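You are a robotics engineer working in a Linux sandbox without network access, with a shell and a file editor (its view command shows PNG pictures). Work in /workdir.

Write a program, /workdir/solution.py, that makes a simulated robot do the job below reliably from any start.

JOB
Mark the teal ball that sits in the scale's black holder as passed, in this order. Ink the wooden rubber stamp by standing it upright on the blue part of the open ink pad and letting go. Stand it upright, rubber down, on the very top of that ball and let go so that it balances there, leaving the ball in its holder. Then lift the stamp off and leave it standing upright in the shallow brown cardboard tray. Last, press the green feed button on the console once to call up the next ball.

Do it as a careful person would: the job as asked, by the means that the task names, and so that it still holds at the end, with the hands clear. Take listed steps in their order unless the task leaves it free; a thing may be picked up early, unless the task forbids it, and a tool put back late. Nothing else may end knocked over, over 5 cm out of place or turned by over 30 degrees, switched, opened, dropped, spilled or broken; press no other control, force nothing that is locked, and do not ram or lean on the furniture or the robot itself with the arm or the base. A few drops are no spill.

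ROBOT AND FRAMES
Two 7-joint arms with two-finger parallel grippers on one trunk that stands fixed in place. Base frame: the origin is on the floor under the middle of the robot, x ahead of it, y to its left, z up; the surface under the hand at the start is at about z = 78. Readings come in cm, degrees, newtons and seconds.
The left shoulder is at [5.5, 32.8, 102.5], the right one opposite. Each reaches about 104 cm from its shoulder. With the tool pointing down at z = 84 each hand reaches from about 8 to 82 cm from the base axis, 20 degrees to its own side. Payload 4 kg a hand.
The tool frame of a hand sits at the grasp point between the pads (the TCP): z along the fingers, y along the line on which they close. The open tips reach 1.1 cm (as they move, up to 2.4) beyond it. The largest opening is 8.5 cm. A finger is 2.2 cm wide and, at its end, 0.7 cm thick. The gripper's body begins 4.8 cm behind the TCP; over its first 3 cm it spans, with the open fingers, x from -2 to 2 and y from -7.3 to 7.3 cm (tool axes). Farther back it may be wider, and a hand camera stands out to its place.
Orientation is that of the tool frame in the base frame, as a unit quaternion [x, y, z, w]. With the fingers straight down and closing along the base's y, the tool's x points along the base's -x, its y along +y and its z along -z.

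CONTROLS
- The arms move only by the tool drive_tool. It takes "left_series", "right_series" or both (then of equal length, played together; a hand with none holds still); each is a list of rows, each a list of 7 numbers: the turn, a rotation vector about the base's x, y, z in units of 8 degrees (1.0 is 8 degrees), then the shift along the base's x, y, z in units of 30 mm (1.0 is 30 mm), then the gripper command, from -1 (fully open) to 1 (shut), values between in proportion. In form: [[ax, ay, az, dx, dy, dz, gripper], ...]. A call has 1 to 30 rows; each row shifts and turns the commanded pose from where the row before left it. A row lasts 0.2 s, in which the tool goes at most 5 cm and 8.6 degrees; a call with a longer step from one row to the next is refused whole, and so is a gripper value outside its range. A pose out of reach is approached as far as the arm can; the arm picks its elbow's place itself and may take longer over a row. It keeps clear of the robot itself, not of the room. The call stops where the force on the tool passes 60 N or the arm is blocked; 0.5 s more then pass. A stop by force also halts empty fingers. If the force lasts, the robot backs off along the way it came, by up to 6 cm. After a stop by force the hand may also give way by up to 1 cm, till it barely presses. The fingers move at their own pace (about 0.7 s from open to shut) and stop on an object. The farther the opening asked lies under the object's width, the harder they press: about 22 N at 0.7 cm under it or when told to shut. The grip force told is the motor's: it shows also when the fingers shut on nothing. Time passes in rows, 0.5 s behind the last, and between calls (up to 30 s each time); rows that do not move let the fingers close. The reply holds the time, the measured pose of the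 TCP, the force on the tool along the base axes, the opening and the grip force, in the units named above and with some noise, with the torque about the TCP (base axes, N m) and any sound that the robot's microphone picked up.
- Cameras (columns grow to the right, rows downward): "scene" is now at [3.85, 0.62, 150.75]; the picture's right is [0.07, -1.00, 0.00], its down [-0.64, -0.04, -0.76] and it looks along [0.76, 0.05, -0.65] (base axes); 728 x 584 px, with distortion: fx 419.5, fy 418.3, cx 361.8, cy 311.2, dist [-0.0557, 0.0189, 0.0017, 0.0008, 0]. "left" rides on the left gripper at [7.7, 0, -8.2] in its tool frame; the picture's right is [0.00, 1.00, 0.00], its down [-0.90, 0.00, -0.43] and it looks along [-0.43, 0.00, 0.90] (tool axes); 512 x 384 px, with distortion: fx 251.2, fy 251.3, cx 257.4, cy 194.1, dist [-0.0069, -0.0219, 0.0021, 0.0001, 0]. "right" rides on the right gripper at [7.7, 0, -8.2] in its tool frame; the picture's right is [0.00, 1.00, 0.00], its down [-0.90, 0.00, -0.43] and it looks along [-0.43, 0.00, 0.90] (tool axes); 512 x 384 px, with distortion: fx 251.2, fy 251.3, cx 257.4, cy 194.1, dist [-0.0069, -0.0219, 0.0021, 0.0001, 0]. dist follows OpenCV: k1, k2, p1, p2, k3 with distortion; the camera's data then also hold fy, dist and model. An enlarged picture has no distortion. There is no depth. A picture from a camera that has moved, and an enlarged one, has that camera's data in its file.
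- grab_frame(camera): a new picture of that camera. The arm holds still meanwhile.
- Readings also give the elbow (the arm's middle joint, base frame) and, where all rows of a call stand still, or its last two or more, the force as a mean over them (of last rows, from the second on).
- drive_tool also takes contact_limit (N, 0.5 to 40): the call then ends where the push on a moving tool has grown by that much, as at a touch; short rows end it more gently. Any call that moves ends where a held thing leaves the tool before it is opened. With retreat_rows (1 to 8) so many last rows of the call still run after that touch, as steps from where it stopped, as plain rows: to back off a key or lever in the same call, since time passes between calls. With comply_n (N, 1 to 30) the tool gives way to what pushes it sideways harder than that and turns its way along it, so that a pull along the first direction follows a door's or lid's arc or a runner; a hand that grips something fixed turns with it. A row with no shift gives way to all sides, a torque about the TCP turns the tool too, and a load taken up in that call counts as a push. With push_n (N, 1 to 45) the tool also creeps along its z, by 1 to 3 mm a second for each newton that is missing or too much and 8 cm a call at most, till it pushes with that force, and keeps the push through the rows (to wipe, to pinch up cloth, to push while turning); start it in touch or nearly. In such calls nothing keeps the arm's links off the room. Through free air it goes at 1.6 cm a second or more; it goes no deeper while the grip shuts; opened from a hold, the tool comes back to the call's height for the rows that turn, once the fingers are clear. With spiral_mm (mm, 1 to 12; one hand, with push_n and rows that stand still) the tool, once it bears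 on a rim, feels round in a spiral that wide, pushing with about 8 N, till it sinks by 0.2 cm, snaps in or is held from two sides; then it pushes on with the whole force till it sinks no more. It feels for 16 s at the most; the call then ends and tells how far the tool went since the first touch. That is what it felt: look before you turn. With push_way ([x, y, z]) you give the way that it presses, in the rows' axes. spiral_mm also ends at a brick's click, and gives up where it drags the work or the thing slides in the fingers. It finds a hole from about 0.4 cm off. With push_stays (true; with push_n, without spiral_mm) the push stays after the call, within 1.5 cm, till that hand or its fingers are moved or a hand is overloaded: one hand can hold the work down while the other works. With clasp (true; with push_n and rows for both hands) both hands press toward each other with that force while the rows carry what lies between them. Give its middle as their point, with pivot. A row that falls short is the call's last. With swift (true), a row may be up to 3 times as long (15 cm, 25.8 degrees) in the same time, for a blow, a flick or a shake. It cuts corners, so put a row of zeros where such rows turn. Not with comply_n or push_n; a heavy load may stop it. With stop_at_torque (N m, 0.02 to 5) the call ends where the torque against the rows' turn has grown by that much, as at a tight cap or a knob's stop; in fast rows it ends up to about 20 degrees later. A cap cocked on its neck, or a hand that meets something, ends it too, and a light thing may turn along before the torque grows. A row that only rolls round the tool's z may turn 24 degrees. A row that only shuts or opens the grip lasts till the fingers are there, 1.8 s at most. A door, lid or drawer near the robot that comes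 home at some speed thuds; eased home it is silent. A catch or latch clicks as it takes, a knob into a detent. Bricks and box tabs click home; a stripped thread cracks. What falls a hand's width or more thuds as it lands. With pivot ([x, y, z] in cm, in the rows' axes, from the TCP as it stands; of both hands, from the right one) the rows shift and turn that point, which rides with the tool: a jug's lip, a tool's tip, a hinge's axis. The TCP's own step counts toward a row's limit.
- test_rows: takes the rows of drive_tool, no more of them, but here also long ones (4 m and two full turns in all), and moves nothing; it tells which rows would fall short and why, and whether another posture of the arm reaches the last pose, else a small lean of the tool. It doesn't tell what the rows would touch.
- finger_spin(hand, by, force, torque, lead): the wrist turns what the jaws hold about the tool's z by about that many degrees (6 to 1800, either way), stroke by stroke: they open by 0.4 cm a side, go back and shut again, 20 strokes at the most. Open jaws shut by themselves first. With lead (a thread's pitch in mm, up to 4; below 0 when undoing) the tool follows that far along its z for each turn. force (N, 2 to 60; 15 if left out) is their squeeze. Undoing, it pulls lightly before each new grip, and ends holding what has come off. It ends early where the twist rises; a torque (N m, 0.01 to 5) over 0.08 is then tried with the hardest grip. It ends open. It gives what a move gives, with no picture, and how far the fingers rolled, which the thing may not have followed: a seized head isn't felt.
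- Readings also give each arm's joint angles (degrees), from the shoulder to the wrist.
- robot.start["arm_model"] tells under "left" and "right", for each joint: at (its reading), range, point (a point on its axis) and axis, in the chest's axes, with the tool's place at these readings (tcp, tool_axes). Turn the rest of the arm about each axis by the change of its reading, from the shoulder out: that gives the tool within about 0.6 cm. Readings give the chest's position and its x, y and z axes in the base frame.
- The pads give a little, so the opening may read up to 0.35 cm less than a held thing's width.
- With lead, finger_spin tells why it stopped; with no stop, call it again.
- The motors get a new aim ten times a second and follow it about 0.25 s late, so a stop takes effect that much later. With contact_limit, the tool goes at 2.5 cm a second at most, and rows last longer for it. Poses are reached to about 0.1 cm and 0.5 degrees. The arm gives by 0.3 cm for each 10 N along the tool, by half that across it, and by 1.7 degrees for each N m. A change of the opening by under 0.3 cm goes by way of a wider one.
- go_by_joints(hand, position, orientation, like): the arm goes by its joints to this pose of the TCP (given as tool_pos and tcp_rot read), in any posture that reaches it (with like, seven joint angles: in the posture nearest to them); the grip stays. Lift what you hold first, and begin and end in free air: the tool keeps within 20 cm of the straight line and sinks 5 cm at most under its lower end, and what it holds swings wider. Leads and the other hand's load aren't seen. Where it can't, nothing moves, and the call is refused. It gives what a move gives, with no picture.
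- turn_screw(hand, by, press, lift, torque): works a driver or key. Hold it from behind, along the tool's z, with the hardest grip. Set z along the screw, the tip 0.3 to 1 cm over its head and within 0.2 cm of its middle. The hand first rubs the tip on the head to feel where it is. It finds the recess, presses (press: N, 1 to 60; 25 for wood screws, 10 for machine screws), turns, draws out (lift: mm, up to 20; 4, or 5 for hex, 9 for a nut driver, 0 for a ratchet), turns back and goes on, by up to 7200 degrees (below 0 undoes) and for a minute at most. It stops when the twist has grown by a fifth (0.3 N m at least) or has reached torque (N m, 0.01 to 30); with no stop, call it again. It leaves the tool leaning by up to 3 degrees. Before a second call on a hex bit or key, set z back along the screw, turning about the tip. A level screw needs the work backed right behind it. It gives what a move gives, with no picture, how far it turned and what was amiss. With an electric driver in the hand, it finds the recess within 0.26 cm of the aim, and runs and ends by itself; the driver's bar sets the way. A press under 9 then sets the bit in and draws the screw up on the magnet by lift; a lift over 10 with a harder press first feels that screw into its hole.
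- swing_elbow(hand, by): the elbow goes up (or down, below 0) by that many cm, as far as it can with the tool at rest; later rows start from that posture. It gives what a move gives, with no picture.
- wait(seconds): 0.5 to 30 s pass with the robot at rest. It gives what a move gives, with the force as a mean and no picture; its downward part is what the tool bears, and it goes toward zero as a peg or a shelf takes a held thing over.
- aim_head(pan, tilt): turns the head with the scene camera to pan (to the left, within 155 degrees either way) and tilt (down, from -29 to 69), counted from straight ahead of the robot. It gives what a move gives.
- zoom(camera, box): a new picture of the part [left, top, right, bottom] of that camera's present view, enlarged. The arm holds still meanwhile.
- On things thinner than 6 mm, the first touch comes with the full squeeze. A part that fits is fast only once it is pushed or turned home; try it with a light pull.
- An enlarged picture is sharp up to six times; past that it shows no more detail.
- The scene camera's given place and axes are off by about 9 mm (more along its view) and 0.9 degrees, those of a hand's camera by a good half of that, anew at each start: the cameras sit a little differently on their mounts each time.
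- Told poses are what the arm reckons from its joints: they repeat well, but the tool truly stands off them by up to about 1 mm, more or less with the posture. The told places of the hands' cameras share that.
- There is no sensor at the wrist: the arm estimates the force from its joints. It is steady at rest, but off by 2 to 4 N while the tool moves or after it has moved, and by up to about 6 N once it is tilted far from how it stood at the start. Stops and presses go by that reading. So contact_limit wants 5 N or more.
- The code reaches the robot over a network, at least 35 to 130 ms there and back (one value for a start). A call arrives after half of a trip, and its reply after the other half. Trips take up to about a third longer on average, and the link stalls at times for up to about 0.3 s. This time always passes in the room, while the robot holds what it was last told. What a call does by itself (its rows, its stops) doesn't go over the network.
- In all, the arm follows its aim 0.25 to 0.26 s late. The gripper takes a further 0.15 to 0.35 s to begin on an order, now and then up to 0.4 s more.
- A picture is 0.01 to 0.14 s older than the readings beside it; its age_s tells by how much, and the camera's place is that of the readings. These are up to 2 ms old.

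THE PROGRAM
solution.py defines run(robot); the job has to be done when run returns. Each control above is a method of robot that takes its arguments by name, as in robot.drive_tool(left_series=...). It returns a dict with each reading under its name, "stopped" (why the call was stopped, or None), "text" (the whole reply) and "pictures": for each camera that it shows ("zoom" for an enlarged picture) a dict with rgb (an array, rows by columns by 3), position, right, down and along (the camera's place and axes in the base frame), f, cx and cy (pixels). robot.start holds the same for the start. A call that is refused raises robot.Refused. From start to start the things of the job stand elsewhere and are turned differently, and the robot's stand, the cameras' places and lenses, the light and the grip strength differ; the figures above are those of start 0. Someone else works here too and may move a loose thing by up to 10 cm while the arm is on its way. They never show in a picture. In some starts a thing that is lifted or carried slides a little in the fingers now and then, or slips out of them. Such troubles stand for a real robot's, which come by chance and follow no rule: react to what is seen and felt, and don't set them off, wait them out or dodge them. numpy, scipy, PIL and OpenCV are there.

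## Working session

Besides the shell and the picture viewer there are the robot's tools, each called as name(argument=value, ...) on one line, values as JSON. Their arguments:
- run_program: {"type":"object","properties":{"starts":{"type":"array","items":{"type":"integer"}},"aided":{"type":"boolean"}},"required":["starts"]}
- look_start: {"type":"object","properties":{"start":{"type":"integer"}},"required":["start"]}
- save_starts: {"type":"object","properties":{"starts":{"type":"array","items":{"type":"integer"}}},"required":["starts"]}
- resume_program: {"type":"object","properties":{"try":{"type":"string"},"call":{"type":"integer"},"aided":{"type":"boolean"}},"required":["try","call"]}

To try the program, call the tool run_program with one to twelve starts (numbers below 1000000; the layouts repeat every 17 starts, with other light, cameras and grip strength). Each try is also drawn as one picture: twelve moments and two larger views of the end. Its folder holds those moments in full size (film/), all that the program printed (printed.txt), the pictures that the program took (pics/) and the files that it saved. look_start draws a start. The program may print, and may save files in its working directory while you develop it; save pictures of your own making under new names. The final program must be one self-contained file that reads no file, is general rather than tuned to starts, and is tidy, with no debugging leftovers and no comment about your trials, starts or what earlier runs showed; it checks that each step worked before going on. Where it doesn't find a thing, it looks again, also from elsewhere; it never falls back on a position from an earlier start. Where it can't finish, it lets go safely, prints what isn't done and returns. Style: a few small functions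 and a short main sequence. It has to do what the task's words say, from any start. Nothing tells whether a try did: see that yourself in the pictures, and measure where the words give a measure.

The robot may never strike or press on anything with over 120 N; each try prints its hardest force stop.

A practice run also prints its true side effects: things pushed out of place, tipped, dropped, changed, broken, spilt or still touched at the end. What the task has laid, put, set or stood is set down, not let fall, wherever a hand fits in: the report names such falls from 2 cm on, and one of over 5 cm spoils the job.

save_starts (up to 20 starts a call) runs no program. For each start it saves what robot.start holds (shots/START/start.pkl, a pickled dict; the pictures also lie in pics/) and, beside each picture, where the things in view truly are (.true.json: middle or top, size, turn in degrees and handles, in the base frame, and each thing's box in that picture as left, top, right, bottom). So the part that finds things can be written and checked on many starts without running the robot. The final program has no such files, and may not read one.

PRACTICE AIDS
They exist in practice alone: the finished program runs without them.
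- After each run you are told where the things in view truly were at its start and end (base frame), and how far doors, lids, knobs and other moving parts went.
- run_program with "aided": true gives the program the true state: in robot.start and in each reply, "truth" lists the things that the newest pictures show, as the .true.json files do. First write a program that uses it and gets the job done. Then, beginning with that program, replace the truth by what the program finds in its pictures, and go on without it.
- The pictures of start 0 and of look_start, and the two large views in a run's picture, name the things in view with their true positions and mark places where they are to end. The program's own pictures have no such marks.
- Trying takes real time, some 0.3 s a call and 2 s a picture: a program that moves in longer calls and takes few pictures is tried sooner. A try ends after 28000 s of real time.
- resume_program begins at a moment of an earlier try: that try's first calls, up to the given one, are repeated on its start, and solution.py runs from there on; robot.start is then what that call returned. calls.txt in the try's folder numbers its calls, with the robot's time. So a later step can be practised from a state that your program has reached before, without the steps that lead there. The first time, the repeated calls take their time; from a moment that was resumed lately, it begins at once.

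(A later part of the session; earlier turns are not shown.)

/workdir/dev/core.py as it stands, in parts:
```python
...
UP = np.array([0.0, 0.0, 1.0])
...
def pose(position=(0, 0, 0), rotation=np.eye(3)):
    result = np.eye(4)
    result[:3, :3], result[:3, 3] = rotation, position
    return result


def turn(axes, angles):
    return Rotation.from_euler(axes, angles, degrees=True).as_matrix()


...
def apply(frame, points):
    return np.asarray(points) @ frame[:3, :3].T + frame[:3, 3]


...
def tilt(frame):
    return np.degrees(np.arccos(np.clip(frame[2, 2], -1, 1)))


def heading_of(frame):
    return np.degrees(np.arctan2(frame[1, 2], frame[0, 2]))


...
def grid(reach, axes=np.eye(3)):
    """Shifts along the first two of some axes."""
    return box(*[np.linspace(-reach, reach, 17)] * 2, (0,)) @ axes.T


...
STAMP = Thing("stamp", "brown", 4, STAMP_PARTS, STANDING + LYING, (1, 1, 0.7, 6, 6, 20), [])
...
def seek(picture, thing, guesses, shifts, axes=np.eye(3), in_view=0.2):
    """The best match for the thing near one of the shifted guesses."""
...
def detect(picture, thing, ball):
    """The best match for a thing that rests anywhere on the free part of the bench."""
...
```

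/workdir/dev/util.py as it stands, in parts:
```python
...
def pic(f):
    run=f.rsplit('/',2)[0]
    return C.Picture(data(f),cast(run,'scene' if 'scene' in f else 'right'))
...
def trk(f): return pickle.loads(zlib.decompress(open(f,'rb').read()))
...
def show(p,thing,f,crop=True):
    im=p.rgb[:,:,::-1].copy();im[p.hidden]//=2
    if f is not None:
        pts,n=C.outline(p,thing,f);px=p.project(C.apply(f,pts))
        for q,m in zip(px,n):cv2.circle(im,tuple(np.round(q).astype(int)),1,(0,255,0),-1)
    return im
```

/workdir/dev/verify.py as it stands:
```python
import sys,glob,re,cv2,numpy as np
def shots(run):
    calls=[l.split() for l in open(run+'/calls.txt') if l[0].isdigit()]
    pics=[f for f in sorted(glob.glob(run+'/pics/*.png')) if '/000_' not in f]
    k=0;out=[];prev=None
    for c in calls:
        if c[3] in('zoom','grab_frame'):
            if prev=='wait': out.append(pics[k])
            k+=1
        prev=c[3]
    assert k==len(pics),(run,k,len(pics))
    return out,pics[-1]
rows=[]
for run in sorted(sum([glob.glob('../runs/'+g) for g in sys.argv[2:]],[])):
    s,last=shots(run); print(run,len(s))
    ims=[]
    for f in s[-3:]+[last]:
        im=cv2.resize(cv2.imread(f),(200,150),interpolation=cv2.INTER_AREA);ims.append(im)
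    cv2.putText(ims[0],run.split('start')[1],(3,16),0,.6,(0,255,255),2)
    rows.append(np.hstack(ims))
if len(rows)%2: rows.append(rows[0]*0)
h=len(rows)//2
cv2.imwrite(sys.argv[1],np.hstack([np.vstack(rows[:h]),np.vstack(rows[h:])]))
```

run_program(starts=[50,51,52,53,54,55,56,1007,2024,3131], aided=false)

```text
start 50: the program ran to its end; ended at 166 s after 104 calls; force stops 0; side effects: none; picture: runs/022_start50/film.png
truly, at the start (base frame, cm): rubber stamp middle [50.9, -11.2, 81.7], turned 179.0 degrees; ink pad top [62.9, 4.1, 79.4], turned 67.0 degrees; soccer ball middle [79.8, -16.9, 113.0], turned -90.0 degrees; box lid top [56.8, 37.6, 78.4], turned 79.0 degrees; feed button middle [75.8, 18.5, 83.9], slid to -0.0 (shut 0.0, open 0.4); index card middle [53.0, -48.0, 78.1], turned -87.0 degrees; index card middle [53.0, -65.0, 78.1], turned -92.0 degrees; box lid middle [56.8, 37.6, 80.0], turned 79.0 degrees
truly, at the end (base frame, cm): rubber stamp middle [56.6, 37.9, 82.1], turned -70.0 degrees; ink pad top [62.9, 4.1, 79.4], turned 67.0 degrees; soccer ball middle [79.8, -16.9, 113.0], turned -90.0 degrees; box lid top [56.8, 37.6, 78.4], turned 79.0 degrees; feed button middle [75.8, 18.5, 83.9], slid to -0.0 (shut 0.0, open 0.4); reset button middle [75.8, 13.8, 83.9], slid to -0.0 (shut 0.0, open 0.4); tare button middle [75.8, 9.1, 83.9], slid to -0.0 (shut 0.0, open 0.4); main switch middle [76.6, 25.5, 84.5], turned to 90.0 degrees (shut 0.0, open 90.0); calibrate button middle [75.8, 4.4, 83.9], slid to -0.0 (shut 0.0, open 0.4); emergency stop middle [82.9, 0.5, 85.9], slid to 0.0 (shut 0.0, open 0.8); ink pad middle [59.6, 5.5, 78.8], turned 67.0 degrees; air valve lever middle [79.1, 37.0, 84.0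], turned to 90.0 degrees (shut 0.0, open 90.0); box lid middle [56.8, 37.6, 80.0], turned 79.0 degrees; ball stand middle [100.0, 22.0, 79.4], turned -90.0 degrees; scale ball holder middle [79.9, -16.9, 100.5], slid to 0.06 (shut -0.1, open 0.4); test weight middle [91.0, 42.5, 80.9], turned -90.0 degrees
truly, parts that move: feed button slides from 0 (shut) to 4 (open) mm: -0 at the start, -0 to 4 on the way, -0 at the end; scale ball holder slides from -1 (shut) to 4 (open) mm: 0.6 at the start, 0.6 to 0.7 on the way, 0.6 at the end; calibrate button slides from 0 (shut) to 4 (open) mm: -0 at the start, -0 to -0 on the way, -0 at the end; emergency stop slides from 0 (shut) to 8 (open) mm: 0 at the start, 0 to 0 on the way, 0 at the end; tare button slides from 0 (shut) to 4 (open) mm: -0 at the start, -0 to -0 on the way, -0 at the end; reset button slides from 0 (shut) to 4 (open) mm: -0 at the start, -0 to -0 on the way, -0 at the end; main switch turns from 0 (shut) to 90 (open) degrees: 90 at the start, 90 to 90 on the way, 90 at the end; air valve lever turns from 0 (shut) to 90 (open) degrees: 90 at the start, 90 to 90 on the way, 90 at the end

start 51: the program ran to its end; ended at 162 s after 103 calls; force stops 0; side effects: none; picture: runs/022_start51/film.png
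truly, at the start (base frame, cm): rubber stamp middle [50.4, -8.3, 81.7], turned 115.0 degrees; ink pad top [57.1, 4.2, 79.4], turned 13.0 degrees; soccer ball middle [79.8, -16.9, 113.0], turned -90.0 degrees; box lid top [52.9, 34.0, 78.4], turned -90.0 degrees; feed button middle [75.8, 18.5, 83.9], slid to -0.0 (shut 0.0, open 0.4); index card middle [53.0, -48.0, 78.1], turned -87.0 degrees; box lid middle [52.9, 34.0, 80.0], turned -90.0 degrees; index card middle [53.0, -65.0, 78.1], turned -92.0 degrees
truly, at the end (base frame, cm): rubber stamp middle [52.7, 34.0, 82.1], turned -88.0 degrees; ink pad top [57.1, 4.2, 79.4], turned 13.0 degrees; soccer ball middle [79.8, -16.9, 113.0], turned -90.0 degrees; box lid top [52.9, 34.0, 78.4], turned -90.0 degrees; feed button middle [75.8, 18.5, 83.9], slid to -0.0 (shut 0.0, open 0.4); reset button middle [75.8, 13.8, 83.9], slid to -0.0 (shut 0.0, open 0.4); tare button middle [75.8, 9.1, 83.9], slid to -0.0 (shut 0.0, open 0.4); main switch middle [76.6, 25.5, 84.5], turned to 90.0 degrees (shut 0.0, open 90.0); calibrate button middle [75.8, 4.4, 83.9], slid to -0.0 (shut 0.0, open 0.4); emergency stop middle [82.9, 0.5, 85.9], slid to 0.0 (shut 0.0, open 0.8); air valve lever middle [79.1, 37.0, 84.0], turned to 90.0 degrees (shut 0.0, open 90.0); ink pad middle [56.3, 7.7, 78.8], turned 13.0 degrees; box lid middle [52.9, 34.0, 80.0], turned -90.0 degrees; ball stand middle [100.0, 22.0, 79.4], turned -90.0 degrees; scale ball holder middle [79.9, -16.9, 100.5], slid to 0.06 (shut -0.1, open 0.4); test weight middle [86.9, 45.5, 80.9], turned -90.0 degrees
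truly, parts that move: feed button slides from 0 (shut) to 4 (open) mm: -0 at the start, -0 to 4 on the way, -0 at the end; scale ball holder slides from -1 (shut) to 4 (open) mm: 0.6 at the start, 0.6 to 0.7 on the way, 0.6 at the end; calibrate button slides from 0 (shut) to 4 (open) mm: -0 at the start, -0 to -0 on the way, -0 at the end; emergency stop slides from 0 (shut) to 8 (open) mm: 0 at the start, 0 to 0 on the way, 0 at the end; tare button slides from 0 (shut) to 4 (open) mm: -0 at the start, -0 to -0 on the way, -0 at the end; reset button slides from 0 (shut) to 4 (open) mm: -0 at the start, -0 to -0 on the way, -0 at the end; main switch turns from 0 (shut) to 90 (open) degrees: 90 at the start, 90 to 90 on the way, 90 at the end; air valve lever turns from 0 (shut) to 90 (open) degrees: 90 at the start, 90 to 90 on the way, 90 at the end

start 52: the program ran to its end; ended at 334 s after 195 calls; force stops 0; side effects: none; picture: runs/022_start52/film.png
truly, at the start (base frame, cm): rubber stamp middle [38.4, -13.9, 81.7], turned -35.0 degrees; ink pad top [44.2, 4.9, 79.4], turned -175.0 degrees; soccer ball middle [69.8, -16.9, 113.0], turned -90.0 degrees; box lid top [47.8, 25.2, 78.4], turned 90.0 degrees; feed button middle [65.8, 18.5, 83.9], slid to -0.0 (shut 0.0, open 0.4); scale ball holder middle [69.9, -16.9, 100.5], slid to 0.06 (shut -0.1, open 0.4); box lid middle [47.8, 25.2, 80.0], turned 90.0 degrees; main switch middle [66.6, 25.5, 84.5], turned to 90.0 degrees (shut 0.0, open 90.0); air valve lever middle [69.1, 37.0, 84.0], turned to 90.0 degrees (shut 0.0, open 90.0); ink pad middle [44.5, 1.3, 78.8], turned -175.0 degrees; emergency stop middle [72.9, 0.5, 85.9], slid to 0.0 (shut 0.0, open 0.8); calibrate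 button middle [65.8, 4.4, 83.9], slid to -0.0 (shut 0.0, open 0.4); index card middle [43.0, -48.0, 78.1], turned -87.0 degrees
truly, at the end (base frame, cm): rubber stamp middle [48.0, 24.8, 82.1], turned -15.0 degrees; ink pad top [44.2, 4.9, 79.4], turned -175.0 degrees; soccer ball middle [69.8, -16.9, 113.0], turned -90.0 degrees; box lid top [47.8, 25.2, 78.4], turned 91.0 degrees; feed button middle [65.8, 18.5, 83.9], slid to -0.0 (shut 0.0, open 0.4); reset button middle [65.8, 13.8, 83.9], slid to -0.0 (shut 0.0, open 0.4); tare button middle [65.8, 9.1, 83.9], slid to -0.0 (shut 0.0, open 0.4); main switch middle [66.6, 25.5, 84.5], turned to 90.0 degrees (shut 0.0, open 90.0); calibrate button middle [65.8, 4.4, 83.9], slid to -0.0 (shut 0.0, open 0.4); emergency stop middle [72.9, 0.5, 85.9], slid to 0.0 (shut 0.0, open 0.8); air valve lever middle [69.1, 37.0, 84.0], turned to 90.0 degrees (shut 0.0, open 90.0); box lid middle [47.8, 25.2, 80.0], turned 91.0 degrees; ink pad middle [44.5, 1.3, 78.8], turned -175.0 degrees; ball stand middle [90.0, 22.0, 79.4], turned -90.0 degrees; test weight middle [81.0, 40.1, 80.9], turned -90.0 degrees; scale ball holder middle [69.9, -16.9, 100.5], slid to 0.06 (shut -0.1, open 0.4)
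truly, parts that move: feed button slides from 0 (shut) to 4 (open) mm: -0 at the start, -0 to 4 on the way, -0 at the end; scale ball holder slides from -1 (shut) to 4 (open) mm: 0.6 at the start, 0.6 to 0.7 on the way, 0.6 at the end; main switch turns from 0 (shut) to 90 (open) degrees: 90 at the start, 90 to 90 on the way, 90 at the end; air valve lever turns from 0 (shut) to 90 (open) degrees: 90 at the start, 90 to 90 on the way, 90 at the end; emergency stop slides from 0 (shut) to 8 (open) mm: 0 at the start, 0 to 0 on the way, 0 at the end; calibrate button slides from 0 (shut) to 4 (open) mm: -0 at the start, -0 to -0 on the way, -0 at the end; tare button slides from 0 (shut) to 4 (open) mm: -0 at the start, -0 to -0 on the way, -0 at the end; reset button slides from 0 (shut) to 4 (open) mm: -0 at the start, -0 to -0 on the way, -0 at the end
mark_ball: the stamp slipped out of the fingers
stow_stamp: the stamp slipped out of the fingers
stow_stamp: the fingers did not close on the stamp's handle
stow_stamp: the fingers did not close on the stamp's handle

start 53: the program ran to its end; ended at 181 s after 111 calls; force stops 0; side effects: none; picture: runs/022_start53/film.png
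truly, at the start (base frame, cm): rubber stamp middle [36.8, -11.0, 81.7], turned 110.0 degrees; ink pad top [42.7, 4.9, 79.4], turned 68.0 degrees; soccer ball middle [69.8, -21.9, 113.0], turned -90.0 degrees; box lid top [46.4, 30.8, 78.4], turned 90.0 degrees; feed button middle [65.8, 13.5, 83.9], slid to -0.0 (shut 0.0, open 0.4); scale ball holder middle [69.9, -21.9, 100.5], slid to 0.06 (shut -0.1, open 0.4); box lid middle [46.4, 30.8, 80.0], turned 90.0 degrees; calibrate button middle [65.8, -0.6, 83.9], slid to -0.0 (shut 0.0, open 0.4); emergency stop middle [72.9, -4.5, 85.9], slid to 0.0 (shut 0.0, open 0.8); main switch middle [66.6, 20.5, 84.5], turned to 90.0 degrees (shut 0.0, open 90.0); air valve lever middle [69.1, 32.0, 84.0], turned to 90.0 degrees (shut 0.0, open 90.0); tare button middle [65.8, 4.1, 83.9], slid to -0.0 (shut 0.0, open 0.4); ink pad middle [39.3, 6.2, 78.8], turned 68.0 degrees
truly, at the end (base frame, cm): rubber stamp middle [46.2, 30.8, 82.1], turned 139.0 degrees; ink pad top [42.7, 4.9, 79.4], turned 68.0 degrees; soccer ball middle [69.8, -21.9, 113.0], turned -90.0 degrees; box lid top [46.4, 30.8, 78.4], turned 90.0 degrees; feed button middle [65.8, 13.5, 83.9], slid to -0.0 (shut 0.0, open 0.4); reset button middle [65.8, 8.8, 83.9], slid to -0.0 (shut 0.0, open 0.4); main switch middle [66.6, 20.5, 84.5], turned to 90.0 degrees (shut 0.0, open 90.0); tare button middle [65.8, 4.1, 83.9], slid to -0.0 (shut 0.0, open 0.4); calibrate button middle [65.8, -0.6, 83.9], slid to -0.0 (shut 0.0, open 0.4); emergency stop middle [72.9, -4.5, 85.9], slid to 0.0 (shut 0.0, open 0.8); air valve lever middle [69.1, 32.0, 84.0], turned to 90.0 degrees (shut 0.0, open 90.0); ink pad middle [39.3, 6.2, 78.8], turned 68.0 degrees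; box lid middle [46.4, 30.8, 80.0], turned 90.0 degrees; ball stand middle [90.0, 17.0, 79.4], turned -90.0 degrees; test weight middle [81.0, 36.3, 80.9], turned -90.0 degrees; scale ball holder middle [69.9, -21.9, 100.5], slid to 0.06 (shut -0.1, open 0.4)
truly, parts that move: feed button slides from 0 (shut) to 4 (open) mm: -0 at the start, -0 to 4 on the way, -0 at the end; scale ball holder slides from -1 (shut) to 4 (open) mm: 0.6 at the start, 0.6 to 0.7 on the way, 0.6 at the end; calibrate button slides from 0 (shut) to 4 (open) mm: -0 at the start, -0 to -0 on the way, -0 at the end; emergency stop slides from 0 (shut) to 8 (open) mm: 0 at the start, 0 to 0 on the way, 0 at the end; main switch turns from 0 (shut) to 90 (open) degrees: 90 at the start, 90 to 90 on the way, 90 at the end; air valve lever turns from 0 (shut) to 90 (open) degrees: 90 at the start, 90 to 90 on the way, 90 at the end; tare button slides from 0 (shut) to 4 (open) mm: -0 at the start, -0 to -0 on the way, -0 at the end; reset button slides from 0 (shut) to 4 (open) mm: -0 at the start, -0 to -0 on the way, -0 at the end

start 54: the program ran to its end; ended at 166 s after 107 calls; force stops 0; side effects: none; picture: runs/022_start54/film.png
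truly, at the start (base frame, cm): rubber stamp middle [46.6, -24.5, 81.7], turned 81.0 degrees; ink pad top [48.9, -8.3, 79.4], turned -24.0 degrees; soccer ball middle [74.8, -26.9, 113.0], turned -90.0 degrees; box lid top [49.0, 33.7, 78.4], turned -102.0 degrees; feed button middle [70.8, 8.5, 83.9], slid to -0.0 (shut 0.0, open 0.4); scale ball holder middle [74.9, -26.9, 100.5], slid to 0.06 (shut -0.1, open 0.4); box lid middle [49.0, 33.7, 80.0], turned -102.0 degrees; ink pad middle [50.3, -5.0, 78.8], turned -24.0 degrees; calibrate button middle [70.8, -5.6, 83.9], slid to -0.0 (shut 0.0, open 0.4); emergency stop middle [77.9, -9.5, 85.9], slid to 0.0 (shut 0.0, open 0.8); tare button middle [70.8, -0.9, 83.9], slid to -0.0 (shut 0.0, open 0.4)
truly, at the end (base frame, cm): rubber stamp middle [48.6, 33.9, 82.1], turned -132.0 degrees; ink pad top [48.9, -8.3, 79.4], turned -23.0 degrees; soccer ball middle [74.8, -26.9, 113.0], turned -90.0 degrees; box lid top [49.0, 33.7, 78.4], turned -102.0 degrees; feed button middle [70.8, 8.5, 83.9], slid to -0.0 (shut 0.0, open 0.4); reset button middle [70.8, 3.8, 83.9], slid to -0.0 (shut 0.0, open 0.4); main switch middle [71.6, 15.5, 84.5], turned to 90.0 degrees (shut 0.0, open 90.0); tare button middle [70.8, -0.9, 83.9], slid to -0.0 (shut 0.0, open 0.4); calibrate button middle [70.8, -5.6, 83.9], slid to -0.0 (shut 0.0, open 0.4); emergency stop middle [77.9, -9.5, 85.9], slid to 0.0 (shut 0.0, open 0.8); air valve lever middle [74.1, 27.0, 84.0], turned to 90.0 degrees (shut 0.0, open 90.0); ink pad middle [50.3, -5.0, 78.8], turned -23.0 degrees; ball stand middle [95.0, 12.0, 79.4], turned -90.0 degrees; test weight middle [86.0, 31.9, 80.9], turned -90.0 degrees; scale ball holder middle [74.9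, -26.9, 100.5], slid to 0.06 (shut -0.1, open 0.4); box lid middle [49.0, 33.7, 80.0], turned -102.0 degrees
truly, parts that move: feed button slides from 0 (shut) to 4 (open) mm: -0 at the start, -0 to 4 on the way, -0 at the end; scale ball holder slides from -1 (shut) to 4 (open) mm: 0.6 at the start, 0.6 to 0.6 on the way, 0.6 at the end; calibrate button slides from 0 (shut) to 4 (open) mm: -0 at the start, -0 to -0 on the way, -0 at the end; emergency stop slides from 0 (shut) to 8 (open) mm: 0 at the start, 0 to 0 on the way, 0 at the end; tare button slides from 0 (shut) to 4 (open) mm: -0 at the start, -0 to -0 on the way, -0 at the end; reset button slides from 0 (shut) to 4 (open) mm: -0 at the start, -0 to -0 on the way, -0 at the end; main switch turns from 0 (shut) to 90 (open) degrees: 90 at the start, 90 to 90 on the way, 90 at the end; air valve lever turns from 0 (shut) to 90 (open) degrees: 90 at the start, 90 to 90 on the way, 90 at the end

start 55: the program ran to its end; ended at 157 s after 101 calls; force stops 0; side effects: none; picture: runs/022_start55/film.png
truly, at the start (base frame, cm): rubber stamp middle [40.0, -19.0, 81.7], turned -9.0 degrees; ink pad top [59.7, -1.3, 79.4], turned 22.0 degrees; soccer ball middle [74.8, -21.9, 113.0], turned -90.0 degrees; box lid top [46.1, 29.0, 78.4], turned -90.0 degrees; feed button middle [70.8, 13.5, 83.9], slid to -0.0 (shut 0.0, open 0.4); scale ball holder middle [74.9, -21.9, 100.5], slid to 0.06 (shut -0.1, open 0.4); box lid middle [46.1, 29.0, 80.0], turned -90.0 degrees; ink pad middle [58.3, 2.1, 78.8], turned 22.0 degrees; calibrate button middle [70.8, -0.6, 83.9], slid to -0.0 (shut 0.0, open 0.4); emergency stop middle [77.9, -4.5, 85.9], slid to 0.0 (shut 0.0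, open 0.8)
truly, at the end (base frame, cm): rubber stamp middle [46.0, 29.2, 82.1], turned 106.0 degrees; ink pad top [59.7, -1.2, 79.4], turned 22.0 degrees; soccer ball middle [74.8, -21.9, 113.0], turned -90.0 degrees; box lid top [46.1, 29.0, 78.4], turned -90.0 degrees; feed button middle [70.8, 13.5, 83.9], slid to -0.0 (shut 0.0, open 0.4); reset button middle [70.8, 8.8, 83.9], slid to -0.0 (shut 0.0, open 0.4); main switch middle [71.6, 20.5, 84.5], turned to 90.0 degrees (shut 0.0, open 90.0); tare button middle [70.8, 4.1, 83.9], slid to -0.0 (shut 0.0, open 0.4); calibrate button middle [70.8, -0.6, 83.9], slid to -0.0 (shut 0.0, open 0.4); emergency stop middle [77.9, -4.5, 85.9], slid to 0.0 (shut 0.0, open 0.8); ink pad middle [58.3, 2.1, 78.8], turned 22.0 degrees; air valve lever middle [74.1, 32.0, 84.0], turned to 90.0 degrees (shut 0.0, open 90.0); ball stand middle [95.0, 17.0, 79.4], turned -90.0 degrees; box lid middle [46.1, 29.0, 80.0], turned -90.0 degrees; test weight middle [80.1, 40.5, 80.9], turned -90.0 degrees; scale ball holder middle [74.9, -21.9, 100.5], slid to 0.06 (shut -0.1, open 0.4)
truly, parts that move: feed button slides from 0 (shut) to 4 (open) mm: -0 at the start, -0 to 4 on the way, -0 at the end; scale ball holder slides from -1 (shut) to 4 (open) mm: 0.6 at the start, 0.6 to 0.7 on the way, 0.6 at the end; calibrate button slides from 0 (shut) to 4 (open) mm: -0 at the start, -0 to -0 on the way, -0 at the end; emergency stop slides from 0 (shut) to 8 (open) mm: 0 at the start, 0 to 0 on the way, 0 at the end; tare button slides from 0 (shut) to 4 (open) mm: -0 at the start, -0 to -0 on the way, -0 at the end; reset button slides from 0 (shut) to 4 (open) mm: -0 at the start, -0 to -0 on the way, -0 at the end; main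 switch turns from 0 (shut) to 90 (open) degrees: 90 at the start, 90 to 90 on the way, 90 at the end; air valve lever turns from 0 (shut) to 90 (open) degrees: 90 at the start, 90 to 90 on the way, 90 at the end

start 56: the program ran to its end; ended at 159 s after 102 calls; force stops 0; side effects: none; picture: runs/022_start56/film.png
truly, at the start (base frame, cm): rubber stamp middle [44.1, -14.8, 81.7], turned 93.0 degrees; ink pad top [49.8, 4.9, 79.4], turned -92.0 degrees; soccer ball middle [74.8, -21.9, 113.0], turned -90.0 degrees; box lid top [48.1, 26.3, 78.4], turned 172.0 degrees; feed button middle [70.8, 13.5, 83.9], slid to -0.0 (shut 0.0, open 0.4); scale ball holder middle [74.9, -21.9, 100.5], slid to 0.06 (shut -0.1, open 0.4); box lid middle [48.1, 26.3, 80.0], turned 172.0 degrees; calibrate button middle [70.8, -0.6, 83.9], slid to -0.0 (shut 0.0, open 0.4); emergency stop middle [77.9, -4.5, 85.9], slid to 0.0 (shut 0.0, open 0.8); ink pad middle [53.4, 4.8, 78.8], turned -92.0 degrees
truly, at the end (base frame, cm): rubber stamp middle [48.2, 26.4, 82.1], turned 155.0 degrees; ink pad top [49.8, 4.9, 79.4], turned -92.0 degrees; soccer ball middle [74.8, -21.9, 113.0], turned -90.0 degrees; box lid top [48.1, 26.3, 78.4], turned 172.0 degrees; feed button middle [70.8, 13.5, 83.9], slid to -0.0 (shut 0.0, open 0.4); reset button middle [70.8, 8.8, 83.9], slid to -0.0 (shut 0.0, open 0.4); main switch middle [71.6, 20.5, 84.5], turned to 90.0 degrees (shut 0.0, open 90.0); tare button middle [70.8, 4.1, 83.9], slid to -0.0 (shut 0.0, open 0.4); calibrate button middle [70.8, -0.6, 83.9], slid to -0.0 (shut 0.0, open 0.4); emergency stop middle [77.9, -4.5, 85.9], slid to 0.0 (shut 0.0, open 0.8); air valve lever middle [74.1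, 32.0, 84.0], turned to 90.0 degrees (shut 0.0, open 90.0); ink pad middle [53.4, 4.7, 78.8], turned -92.0 degrees; box lid middle [48.1, 26.3, 80.0], turned 172.0 degrees; ball stand middle [95.0, 17.0, 79.4], turned -90.0 degrees; scale ball holder middle [74.9, -21.9, 100.5], slid to 0.06 (shut -0.1, open 0.4); test weight middle [86.0, 37.5, 80.9], turned -90.0 degrees
truly, parts that move: feed button slides from 0 (shut) to 4 (open) mm: -0 at the start, -0 to 4 on the way, -0 at the end; scale ball holder slides from -1 (shut) to 4 (open) mm: 0.6 at the start, 0.6 to 0.7 on the way, 0.6 at the end; calibrate button slides from 0 (shut) to 4 (open) mm: -0 at the start, -0 to -0 on the way, -0 at the end; emergency stop slides from 0 (shut) to 8 (open) mm: 0 at the start, 0 to 0 on the way, 0 at the end; tare button slides from 0 (shut) to 4 (open) mm: -0 at the start, -0 to -0 on the way, -0 at the end; reset button slides from 0 (shut) to 4 (open) mm: -0 at the start, -0 to -0 on the way, -0 at the end; main switch turns from 0 (shut) to 90 (open) degrees: 90 at the start, 90 to 90 on the way, 90 at the end; air valve lever turns from 0 (shut) to 90 (open) degrees: 90 at the start, 90 to 90 on the way, 90 at the end

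start 1007: the program ran to its end; ended at 157 s after 101 calls; force stops 0; side effects: none; picture: runs/022_start1007/film.png
truly, at the start (base frame, cm): rubber stamp middle [40.0, -19.0, 81.7], turned -9.0 degrees; ink pad top [59.7, -1.3, 79.4], turned 22.0 degrees; soccer ball middle [74.8, -21.9, 113.0], turned -90.0 degrees; box lid top [46.1, 29.0, 78.4], turned -90.0 degrees; feed button middle [70.8, 13.5, 83.9], slid to -0.0 (shut 0.0, open 0.4); scale ball holder middle [74.9, -21.9, 100.5], slid to 0.06 (shut -0.1, open 0.4); box lid middle [46.1, 29.0, 80.0], turned -90.0 degrees; ink pad middle [58.3, 2.1, 78.8], turned 22.0 degrees; calibrate button middle [70.8, -0.6, 83.9], slid to -0.0 (shut 0.0, open 0.4); emergency stop middle [77.9, -4.5, 85.9], slid to 0.0 (shut 0.0, open 0.8)
truly, at the end (base frame, cm): rubber stamp middle [46.1, 29.2, 82.1], turned 106.0 degrees; ink pad top [59.6, -1.3, 79.4], turned 22.0 degrees; soccer ball middle [74.8, -21.9, 113.0], turned -90.0 degrees; box lid top [46.1, 29.0, 78.4], turned -90.0 degrees; feed button middle [70.8, 13.5, 83.9], slid to -0.0 (shut 0.0, open 0.4); reset button middle [70.8, 8.8, 83.9], slid to -0.0 (shut 0.0, open 0.4); tare button middle [70.8, 4.1, 83.9], slid to -0.0 (shut 0.0, open 0.4); main switch middle [71.6, 20.5, 84.5], turned to 90.0 degrees (shut 0.0, open 90.0); calibrate button middle [70.8, -0.6, 83.9], slid to -0.0 (shut 0.0, open 0.4); emergency stop middle [77.9, -4.5, 85.9], slid to 0.0 (shut 0.0, open 0.8); ink pad middle [58.3, 2.1, 78.8], turned 22.0 degrees; air valve lever middle [74.1, 32.0, 84.0], turned to 90.0 degrees (shut 0.0, open 90.0); ball stand middle [95.0, 17.0, 79.4], turned -90.0 degrees; box lid middle [46.1, 29.0, 80.0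], turned -90.0 degrees; scale ball holder middle [74.9, -21.9, 100.5], slid to 0.06 (shut -0.1, open 0.4); test weight middle [80.1, 40.5, 80.9], turned -90.0 degrees
truly, parts that move: feed button slides from 0 (shut) to 4 (open) mm: -0 at the start, -0 to 4 on the way, -0 at the end; scale ball holder slides from -1 (shut) to 4 (open) mm: 0.6 at the start, 0.6 to 0.7 on the way, 0.6 at the end; calibrate button slides from 0 (shut) to 4 (open) mm: -0 at the start, -0 to -0 on the way, -0 at the end; emergency stop slides from 0 (shut) to 8 (open) mm: 0 at the start, 0 to 0 on the way, 0 at the end; tare button slides from 0 (shut) to 4 (open) mm: -0 at the start, -0 to -0 on the way, -0 at the end; reset button slides from 0 (shut) to 4 (open) mm: -0 at the start, -0 to -0 on the way, -0 at the end; main switch turns from 0 (shut) to 90 (open) degrees: 90 at the start, 90 to 90 on the way, 90 at the end; air valve lever turns from 0 (shut) to 90 (open) degrees: 90 at the start, 90 to 90 on the way, 90 at the end

start 2024: the program ran to its end; ended at 178 s after 109 calls; force stops 0; side effects: none; picture: runs/022_start2024/film.png
truly, at the start (base frame, cm): rubber stamp middle [38.4, -13.9, 81.7], turned -35.0 degrees; ink pad top [44.2, 4.9, 79.4], turned -175.0 degrees; soccer ball middle [69.8, -16.9, 113.0], turned -90.0 degrees; box lid top [47.8, 25.2, 78.4], turned 90.0 degrees; feed button middle [65.8, 18.5, 83.9], slid to -0.0 (shut 0.0, open 0.4); scale ball holder middle [69.9, -16.9, 100.5], slid to 0.06 (shut -0.1, open 0.4); box lid middle [47.8, 25.2, 80.0], turned 90.0 degrees; main switch middle [66.6, 25.5, 84.5], turned to 90.0 degrees (shut 0.0, open 90.0); air valve lever middle [69.1, 37.0, 84.0], turned to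 90.0 degrees (shut 0.0, open 90.0); ink pad middle [44.5, 1.3, 78.8], turned -175.0 degrees; emergency stop middle [72.9, 0.5, 85.9], slid to 0.0 (shut 0.0, open 0.8); calibrate button middle [65.8, 4.4, 83.9], slid to -0.0 (shut 0.0, open 0.4); index card middle [43.0, -48.0, 78.1], turned -87.0 degrees
truly, at the end (base frame, cm): rubber stamp middle [47.8, 25.3, 82.1], turned 75.0 degrees; ink pad top [44.2, 4.9, 79.4], turned -175.0 degrees; soccer ball middle [69.8, -16.9, 113.0], turned -90.0 degrees; box lid top [47.8, 25.2, 78.4], turned 90.0 degrees; feed button middle [65.8, 18.5, 83.9], slid to -0.0 (shut 0.0, open 0.4); reset button middle [65.8, 13.8, 83.9], slid to -0.0 (shut 0.0, open 0.4); main switch middle [66.6, 25.5, 84.5], turned to 90.0 degrees (shut 0.0, open 90.0); tare button middle [65.8, 9.1, 83.9], slid to -0.0 (shut 0.0, open 0.4); calibrate button middle [65.8, 4.4, 83.9], slid to -0.0 (shut 0.0, open 0.4); emergency stop middle [72.9, 0.5, 85.9], slid to 0.0 (shut 0.0, open 0.8); air valve lever middle [69.1, 37.0, 84.0], turned to 90.0 degrees (shut 0.0, open 90.0); box lid middle [47.8, 25.2, 80.0], turned 90.0 degrees; ink pad middle [44.5, 1.3, 78.8], turned -175.0 degrees; ball stand middle [90.0, 22.0, 79.4], turned -90.0 degrees; test weight middle [81.0, 40.1, 80.9], turned -90.0 degrees; scale ball holder middle [69.9, -16.9, 100.5], slid to 0.06 (shut -0.1, open 0.4)
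truly, parts that move: feed button slides from 0 (shut) to 4 (open) mm: -0 at the start, -0 to 4 on the way, -0 at the end; scale ball holder slides from -1 (shut) to 4 (open) mm: 0.6 at the start, 0.6 to 0.7 on the way, 0.6 at the end; main switch turns from 0 (shut) to 90 (open) degrees: 90 at the start, 90 to 90 on the way, 90 at the end; air valve lever turns from 0 (shut) to 90 (open) degrees: 90 at the start, 90 to 90 on the way, 90 at the end; emergency stop slides from 0 (shut) to 8 (open) mm: 0 at the start, 0 to 0 on the way, 0 at the end; calibrate button slides from 0 (shut) to 4 (open) mm: -0 at the start, -0 to -0 on the way, -0 at the end; tare button slides from 0 (shut) to 4 (open) mm: -0 at the start, -0 to -0 on the way, -0 at the end; reset button slides from 0 (shut) to 4 (open) mm: -0 at the start, -0 to -0 on the way, -0 at the end

start 3131: the program ran to its end; ended at 157 s after 103 calls; force stops 0; side effects: none; picture: runs/022_start3131/film.png
truly, at the start (base frame, cm): rubber stamp middle [46.6, -24.5, 81.7], turned 81.0 degrees; ink pad top [48.9, -8.3, 79.4], turned -24.0 degrees; soccer ball middle [74.8, -26.9, 113.0], turned -90.0 degrees; box lid top [49.0, 33.7, 78.4], turned -102.0 degrees; feed button middle [70.8, 8.5, 83.9], slid to -0.0 (shut 0.0, open 0.4); scale ball holder middle [74.9, -26.9, 100.5], slid to 0.06 (shut -0.1, open 0.4); box lid middle [49.0, 33.7, 80.0], turned -102.0 degrees; ink pad middle [50.3, -5.0, 78.8], turned -24.0 degrees; calibrate button middle [70.8, -5.6, 83.9], slid to -0.0 (shut 0.0, open 0.4); emergency stop middle [77.9, -9.5, 85.9], slid to 0.0 (shut 0.0, open 0.8); tare button middle [70.8, -0.9, 83.9], slid to -0.0 (shut 0.0, open 0.4)
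truly, at the end (base frame, cm): rubber stamp middle [49.2, 33.9, 82.1], turned -132.0 degrees; ink pad top [48.8, -8.3, 79.4], turned -23.0 degrees; soccer ball middle [74.8, -26.9, 113.0], turned -90.0 degrees; box lid top [49.0, 33.7, 78.4], turned -102.0 degrees; feed button middle [70.8, 8.5, 83.9], slid to -0.0 (shut 0.0, open 0.4); reset button middle [70.8, 3.8, 83.9], slid to -0.0 (shut 0.0, open 0.4); main switch middle [71.6, 15.5, 84.5], turned to 90.0 degrees (shut 0.0, open 90.0); tare button middle [70.8, -0.9, 83.9], slid to -0.0 (shut 0.0, open 0.4); calibrate button middle [70.8, -5.6, 83.9], slid to -0.0 (shut 0.0, open 0.4); emergency stop middle [77.9, -9.5, 85.9], slid to 0.0 (shut 0.0, open 0.8); air valve lever middle [74.1, 27.0, 84.0], turned to 90.0 degrees (shut 0.0, open 90.0); ink pad middle [50.3, -5.0, 78.8], turned -23.0 degrees; ball stand middle [95.0, 12.0, 79.4], turned -90.0 degrees; test weight middle [86.0, 31.9, 80.9], turned -90.0 degrees; scale ball holder middle [74.9, -26.9, 100.5], slid to 0.06 (shut -0.1, open 0.4); box lid middle [49.0, 33.7, 80.0], turned -102.0 degrees
truly, parts that move: feed button slides from 0 (shut) to 4 (open) mm: -0 at the start, -0 to 4 on the way, -0 at the end; scale ball holder slides from -1 (shut) to 4 (open) mm: 0.6 at the start, 0.6 to 0.7 on the way, 0.6 at the end; calibrate button slides from 0 (shut) to 4 (open) mm: -0 at the start, -0 to -0 on the way, -0 at the end; emergency stop slides from 0 (shut) to 8 (open) mm: 0 at the start, 0 to 0 on the way, 0 at the end; tare button slides from 0 (shut) to 4 (open) mm: -0 at the start, -0 to -0 on the way, -0 at the end; reset button slides from 0 (shut) to 4 (open) mm: -0 at the start, -0 to -0 on the way, -0 at the end; main switch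 turns from 0 (shut) to 90 (open) degrees: 90 at the start, 90 to 90 on the way, 90 at the end; air valve lever turns from 0 (shut) to 90 (open) degrees: 90 at the start, 90 to 90 on the way, 90 at the end
```

```bash
cd /workdir/dev; python3 verify.py a.png '022_*'; cat > t_top.py <<'E'
from util import *
from core import *
for r in sorted(glob.glob('../runs/01[4567]_*')+glob.glob('../runs/020_*')):
    h=None
    for f in sorted(glob.glob(r+'/trk_*')):
        if 'detect' in f or 'lean' in f: continue
        d=trk(f);t=d['truth'].get('rubber stamp');b=d['truth'].get('soccer ball')
        if d['kind']=='held': h=d
        if d['kind']=='track' and d['thing']=='stamp' and t['centre'][2]>120 and h is not None:
            R=turn('z',heading_of(h['tool']))
            off=(np.array(t['centre'])-b['centre'])@R; be=(d['ball']-b['centre'])@R
            he=(apply(h['found'],3.7*UP)-h['truth']['rubber stamp']['centre'])@R
            seen=(d['found'][:3,3]-d['ball'])@R
            print(r[8:],'off',off[:2],'ball err',be,'held err',he,'seen',seen[:2],'tilt',t['tilt'],h['truth']['rubber stamp']['tilt']);break
E
python3 t_top.py
```

```text
../runs/022_start1007 3
../runs/022_start2024 3
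../runs/022_start3131 3
../runs/022_start50 3
../runs/022_start51 3
../runs/022_start52 4
../runs/022_start53 3
../runs/022_start54 3
../runs/022_start55 3
../runs/022_start56 3
014_start19 off [0.48 0.13] ball err [ 0.03 -0.07  0.05] held err [-0.11 -0.15 -0.24] seen [0.55 0.13] tilt 2 4
014_start23 off [0.25 0.37] ball err [-0.03  0.02  0.04] held err [-0.01 -0.19 -0.44] seen [0.25 0.08] tilt 2 5
014_start24 off [-0.13  0.04] ball err [-0.02  0.06  0.1 ] held err [ 0.05  0.12 -0.15] seen [0.02 0.1 ] tilt 1 2
014_start25 off [-0.07  0.29] ball err [0.02 0.08 0.01] held err [ 0.19 -0.05 -0.13] seen [0.21 0.06] tilt 1 1
014_start27 off [0.05 0.22] ball err [-0.04  0.03  0.01] held err [ 0.03 -0.11 -0.46] seen [0.24 0.16] tilt 1 3
014_start28 off [ 0.02 -0.1 ] ball err [ 0.02 -0.04  0.12] held err [ 0.04 -0.01  0.04] seen [ 0.13 -0.02] tilt 0 0
015_start29 off [ 0.05 -0.19] ball err [-0.01 -0.07  0.17] held err [-0.03 -0.01  0.16] seen [ 0.12 -0.05] tilt 1 0
015_start30 off [-0.19 -0.05] ball err [-0.02 -0.02  0.02] held err [ 0.1   0.01 -0.14] seen [0.1  0.03] tilt 1 0
015_start31 off [-0.12  0.07] ball err [0.01 0.01 0.14] held err [ 0.15 -0.13  0.  ] seen [0.06 0.02] tilt 1 0
015_start32 off [-0.09 -0.05] ball err [0.1  0.03 0.12] held err [ 0.22  0.09 -0.13] seen [ 0.19 -0.04] tilt 0 1
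015_start33 off [-0.36  0.22] ball err [0.03 0.02 0.  ] held err [ 0.15  0.03 -0.03] seen [0.2  0.06] tilt 2 3
015_start35 off [0.04 0.22] ball err [0.15 0.18 0.03] held err [ 0.17  0.11 -0.13] seen [0.2  0.03] tilt 1 2
015_start36 off [-0.23  0.21] ball err [0.17 0.02 0.19] held err [ 0.3  -0.11  0.18] seen [-0.05 -0.02] tilt 2 1
015_start37 off [-0.1   0.17] ball err [-0.03  0.08  0.07] held err [ 0.08 -0.04 -0.07] seen [0.13 0.03] tilt 1 1
015_start38 off [-0.05  0.19] ball err [-0.01 -0.    0.1 ] held err [ 0.06 -0.1   0.06] seen [0.09 0.06] tilt 1 0
015_start39 off [-0.25  0.14] ball err [0.05 0.23 0.07] held err [0.17 0.17 0.01] seen [0.21 0.09] tilt 1 1
016_start17 off [-0.1  -0.02] ball err [-0.15 -0.13  0.01] held err [-0.13 -0.09 -0.08] seen [0.05 0.04] tilt 1 1
016_start23 off [0.02 0.36] ball err [-0.1   0.02  0.07] held err [-0.06 -0.19 -0.01] seen [0.13 0.13] tilt 2 0
016_start29 off [ 0.01 -0.22] ball err [ 0.02 -0.05  0.17] held err [-0.01  0.01  0.17] seen [ 0.11 -0.07] tilt 1 0
016_start32 off [ 0.05 -0.09] ball err [0.11 0.03 0.12] held err [0.13 0.11 0.04] seen [0.16 0.06] tilt 0 0
016_start37 off [-0.1   0.17] ball err [0.02 0.05 0.06] held err [ 0.08 -0.03 -0.1 ] seen [0.04 0.09] tilt 1 1
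017_start17 off [-0.03  0.1 ] ball err [-0.14 -0.13  0.02] held err [-0.21 -0.16 -0.17] seen [0.17 0.02] tilt 1 1
017_start22 off [-0.09 -0.05] ball err [ 0.02 -0.01  0.11] held err [0.1  0.09 0.06] seen [ 0.05 -0.  ] tilt 1 0
017_start27 off [-0.08  0.29] ball err [-0.02  0.03  0.  ] held err [-0.01 -0.09 -0.1 ] seen [0.09 0.16] tilt 1 1
017_start30 off [-0.19 -0.05] ball err [-0.01 -0.04  0.02] held err [ 0.11 -0.03 -0.1 ] seen [0.05 0.02] tilt 1 1
017_start33 off [-0.1  -0.03] ball err [ 0.07 -0.01  0.01] held err [ 0.11  0.02 -0.11] seen [0.1  0.02] tilt 0 0
020_start19 off [-0.4   0.11] ball err [-0.02 -0.06  0.06] held err [ 0.09 -0.15 -0.01] seen [-0.16  0.06] tilt 2 3
020_start21 off [-0.22 -0.01] ball err [ 0.08  0.04 -0.03] held err [ 0.24  0.07 -0.1 ] seen [ 0.06 -0.01] tilt 1 1
020_start24 off [-0.16  0.27] ball err [-0.01  0.05  0.1 ] held err [-0.18 -0.01  0.59] seen [-0.06  0.21] tilt 1 2
020_start25 off [-0.37  0.63] ball err [ 0.03  0.05 -0.  ] held err [ 0.21 -0.18 -0.17] seen [0.16 0.18] tilt 3 3
020_start28 off [ 0.03 -0.1 ] ball err [ 0.18 -0.05 -0.01] held err [ 0.16 -0.02 -0.04] seen [ 0.08 -0.06] tilt 1 1
020_start31 off [-0.37  0.21] ball err [0.07 0.04 0.11] held err [ 0.24 -0.04 -0.01] seen [0.17 0.03] tilt 2 2
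```

View /workdir/dev/a.png

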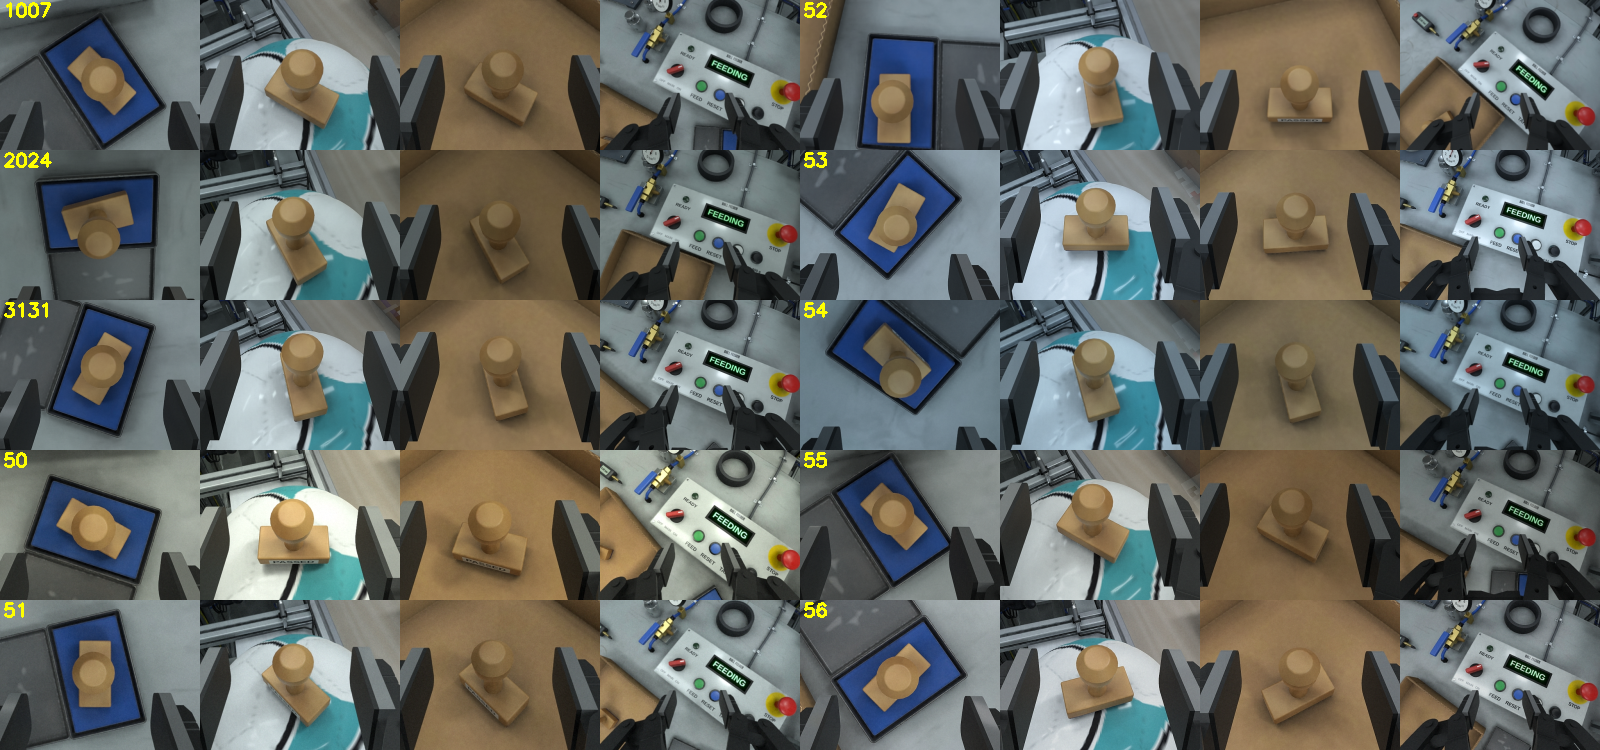

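```bash
cd /workdir/dev; python3 - <<'E'
import glob,cv2,numpy as np
run='../runs/022_start52'
calls=[l.split() for l in open(run+'/calls.txt') if l[0].isdigit()]
pics=[f for f in sorted(glob.glob(run+'/pics/*.png')) if '/000_' not in f]
pc=[c for c in calls if c[3] in('zoom','grab_frame')]
ims=[]
for c,f in zip(pc,pics):
    if 118<int(c[0])<180:
        im=cv2.resize(cv2.imread(f),(280,210),interpolation=cv2.INTER_AREA);cv2.putText(im,c[0]+' '+c[1],(3,16),0,.55,(0,255,255),2);ims.append(im)
while len(ims)%5: ims.append(ims[0]*0)
cv2.imwrite('a.png',np.vstack([np.hstack(ims[i:i+5]) for i in range(0,len(ims),5)]))
print(' '.join(c[0]+c[3][0] for c in calls[115:180]))
E
```

```text
116d 117z 118g 119g 120d 121d 122g 123g 124g 125z 126g 127g 128g 129z 130d 131z 132d 133d 134d 135d 136d 137g 138z 139d 140z 141d 142d 143d 144d 145d 146g 147g 148g 149g 150g 151g 152z 153d 154z 155d 156g 157g 158g 159g 160z 161g 162g 163z 164d 165z 166d 167d 168d 169z 170g 171g 172g 173g 174z 175d 176d 177d 178d 179d 180w
```

View /workdir/dev/a.png

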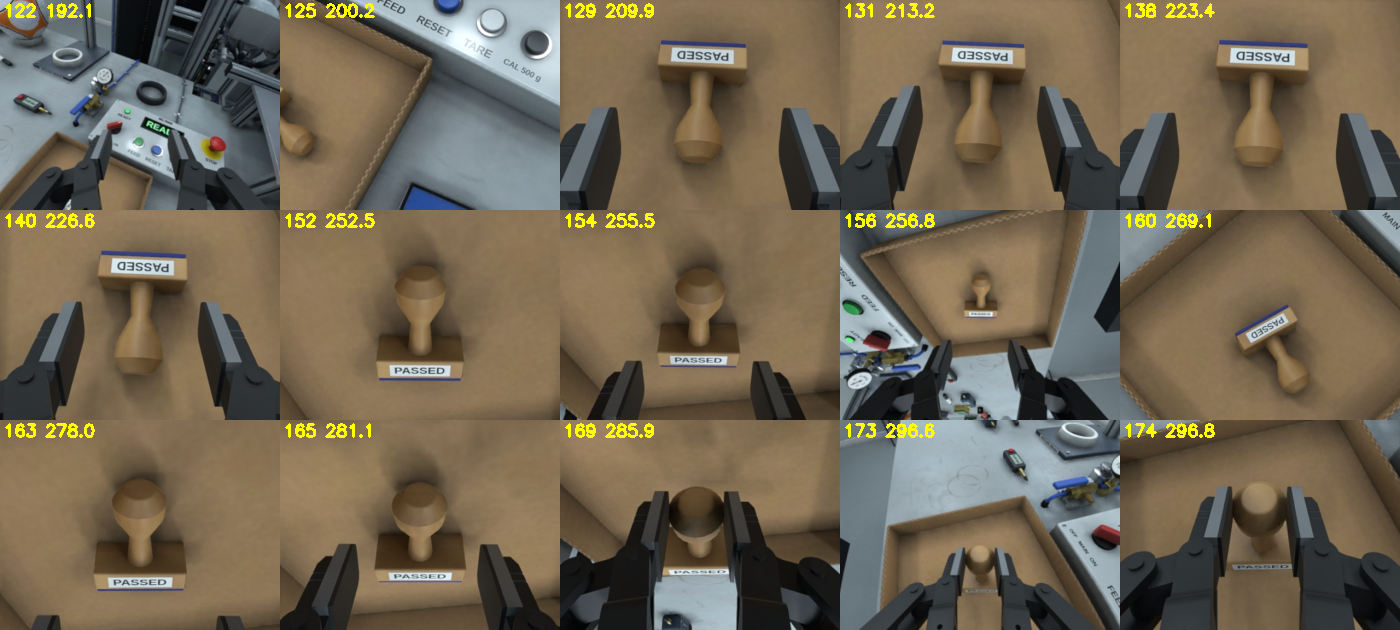

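```bash
cd /workdir/dev; cat > t_52.py <<'E'
from util import *
from core import *
run='../runs/022_start52'
calls=[l.split() for l in open(run+'/calls.txt') if l[0].isdigit()]
pics=[f for f in sorted(glob.glob(run+'/pics/*.png')) if '/000_' not in f]
P={int(c[0]):f for c,f in zip([c for c in calls if c[3] in('zoom','grab_frame')],pics)}
ball=np.array([69.8,-16.9,113])
def d(m): return '%.2f'%m.score,None if m.place is None else (m.place[:3,3],'knob',apply(m.place,6*UP),round(tilt(m.place)))
ims=[]
for n in (122,125,156,160):
    p=pic(P[n]);m=detect(p,STAMP,ball);print(n,P[n][-14:],*d(m), 'cam',p.pose[:3,3]);ims.append(cv2.resize(show(p,STAMP,m.place,False),(400,300)))
    if n==125: cur=m.place
for n in (129,131,138,140,152,154):
    p=pic(P[n]);m=seek(p,STAMP,[cur],grid(2));print(n,*d(m),'cam',p.pose[:3,3]);ims.append(cv2.resize(show(p,STAMP,m.place,False),(400,300)))
    if m.score>.55: cur=m.place
ims+=[ims[0]*0]*2
cv2.imwrite('a.png',np.vstack([np.hstack(ims[i:i+4]) for i in range(0,12,4)]))
E
python3 t_52.py
```

```text
122 /148_right.png 0.47 (array([55.26, 11.26, 81.45]), 'knob', array([60.09, 13.7 , 78.87]), 115) cam [ 49.5   17.09 113.12]
125 s/152_zoom.png 0.81 (array([47.78, 24.58, 83.64]), 'knob', array([47.14, 21.04, 78.85]), 143) cam [ 43.96   4.87 119.25]
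156 /187_right.png 0.78 (array([48.93, 27.44, 79.63]), 'knob', array([47.61, 21.59, 79.48]), 91) cam [45.35 10.47 98.27]
160 s/192_zoom.png 0.87 (array([48.5 , 26.68, 78.22]), 'knob', array([47.28, 20.81, 78.22]), 90) cam [ 39.99  17.44 116.87]
129 0.79 (array([48.27, 25.52, 82.4 ]), 'knob', array([47.35, 21.16, 78.38]), 132) cam [ 46.51  14.67 103.36]
131 0.69 (array([48.16, 25.81, 82.05]), 'knob', array([47.37, 21.11, 78.41]), 127) cam [47.03 18.08 97.81]
138 0.78 (array([48.26, 25.89, 81.7 ]), 'knob', array([47.35, 21.1 , 78.21]), 126) cam [ 46.67  16.52 103.04]
140 0.74 (array([48.51, 26.07, 81.33]), 'knob', array([47.31, 21.05, 78.28]), 121) cam [47.28 19.14 97.51]
152 0.59 (array([48.82, 26.67, 82.62]), 'knob', array([47.71, 22.32, 78.64]), 132) cam [45.44 11.2  97.68]
154 0.44 (array([48.58, 26.18, 83.54]), 'knob', array([47.66, 21.87, 79.47]), 133) cam [45.68 11.33 92.16]
```

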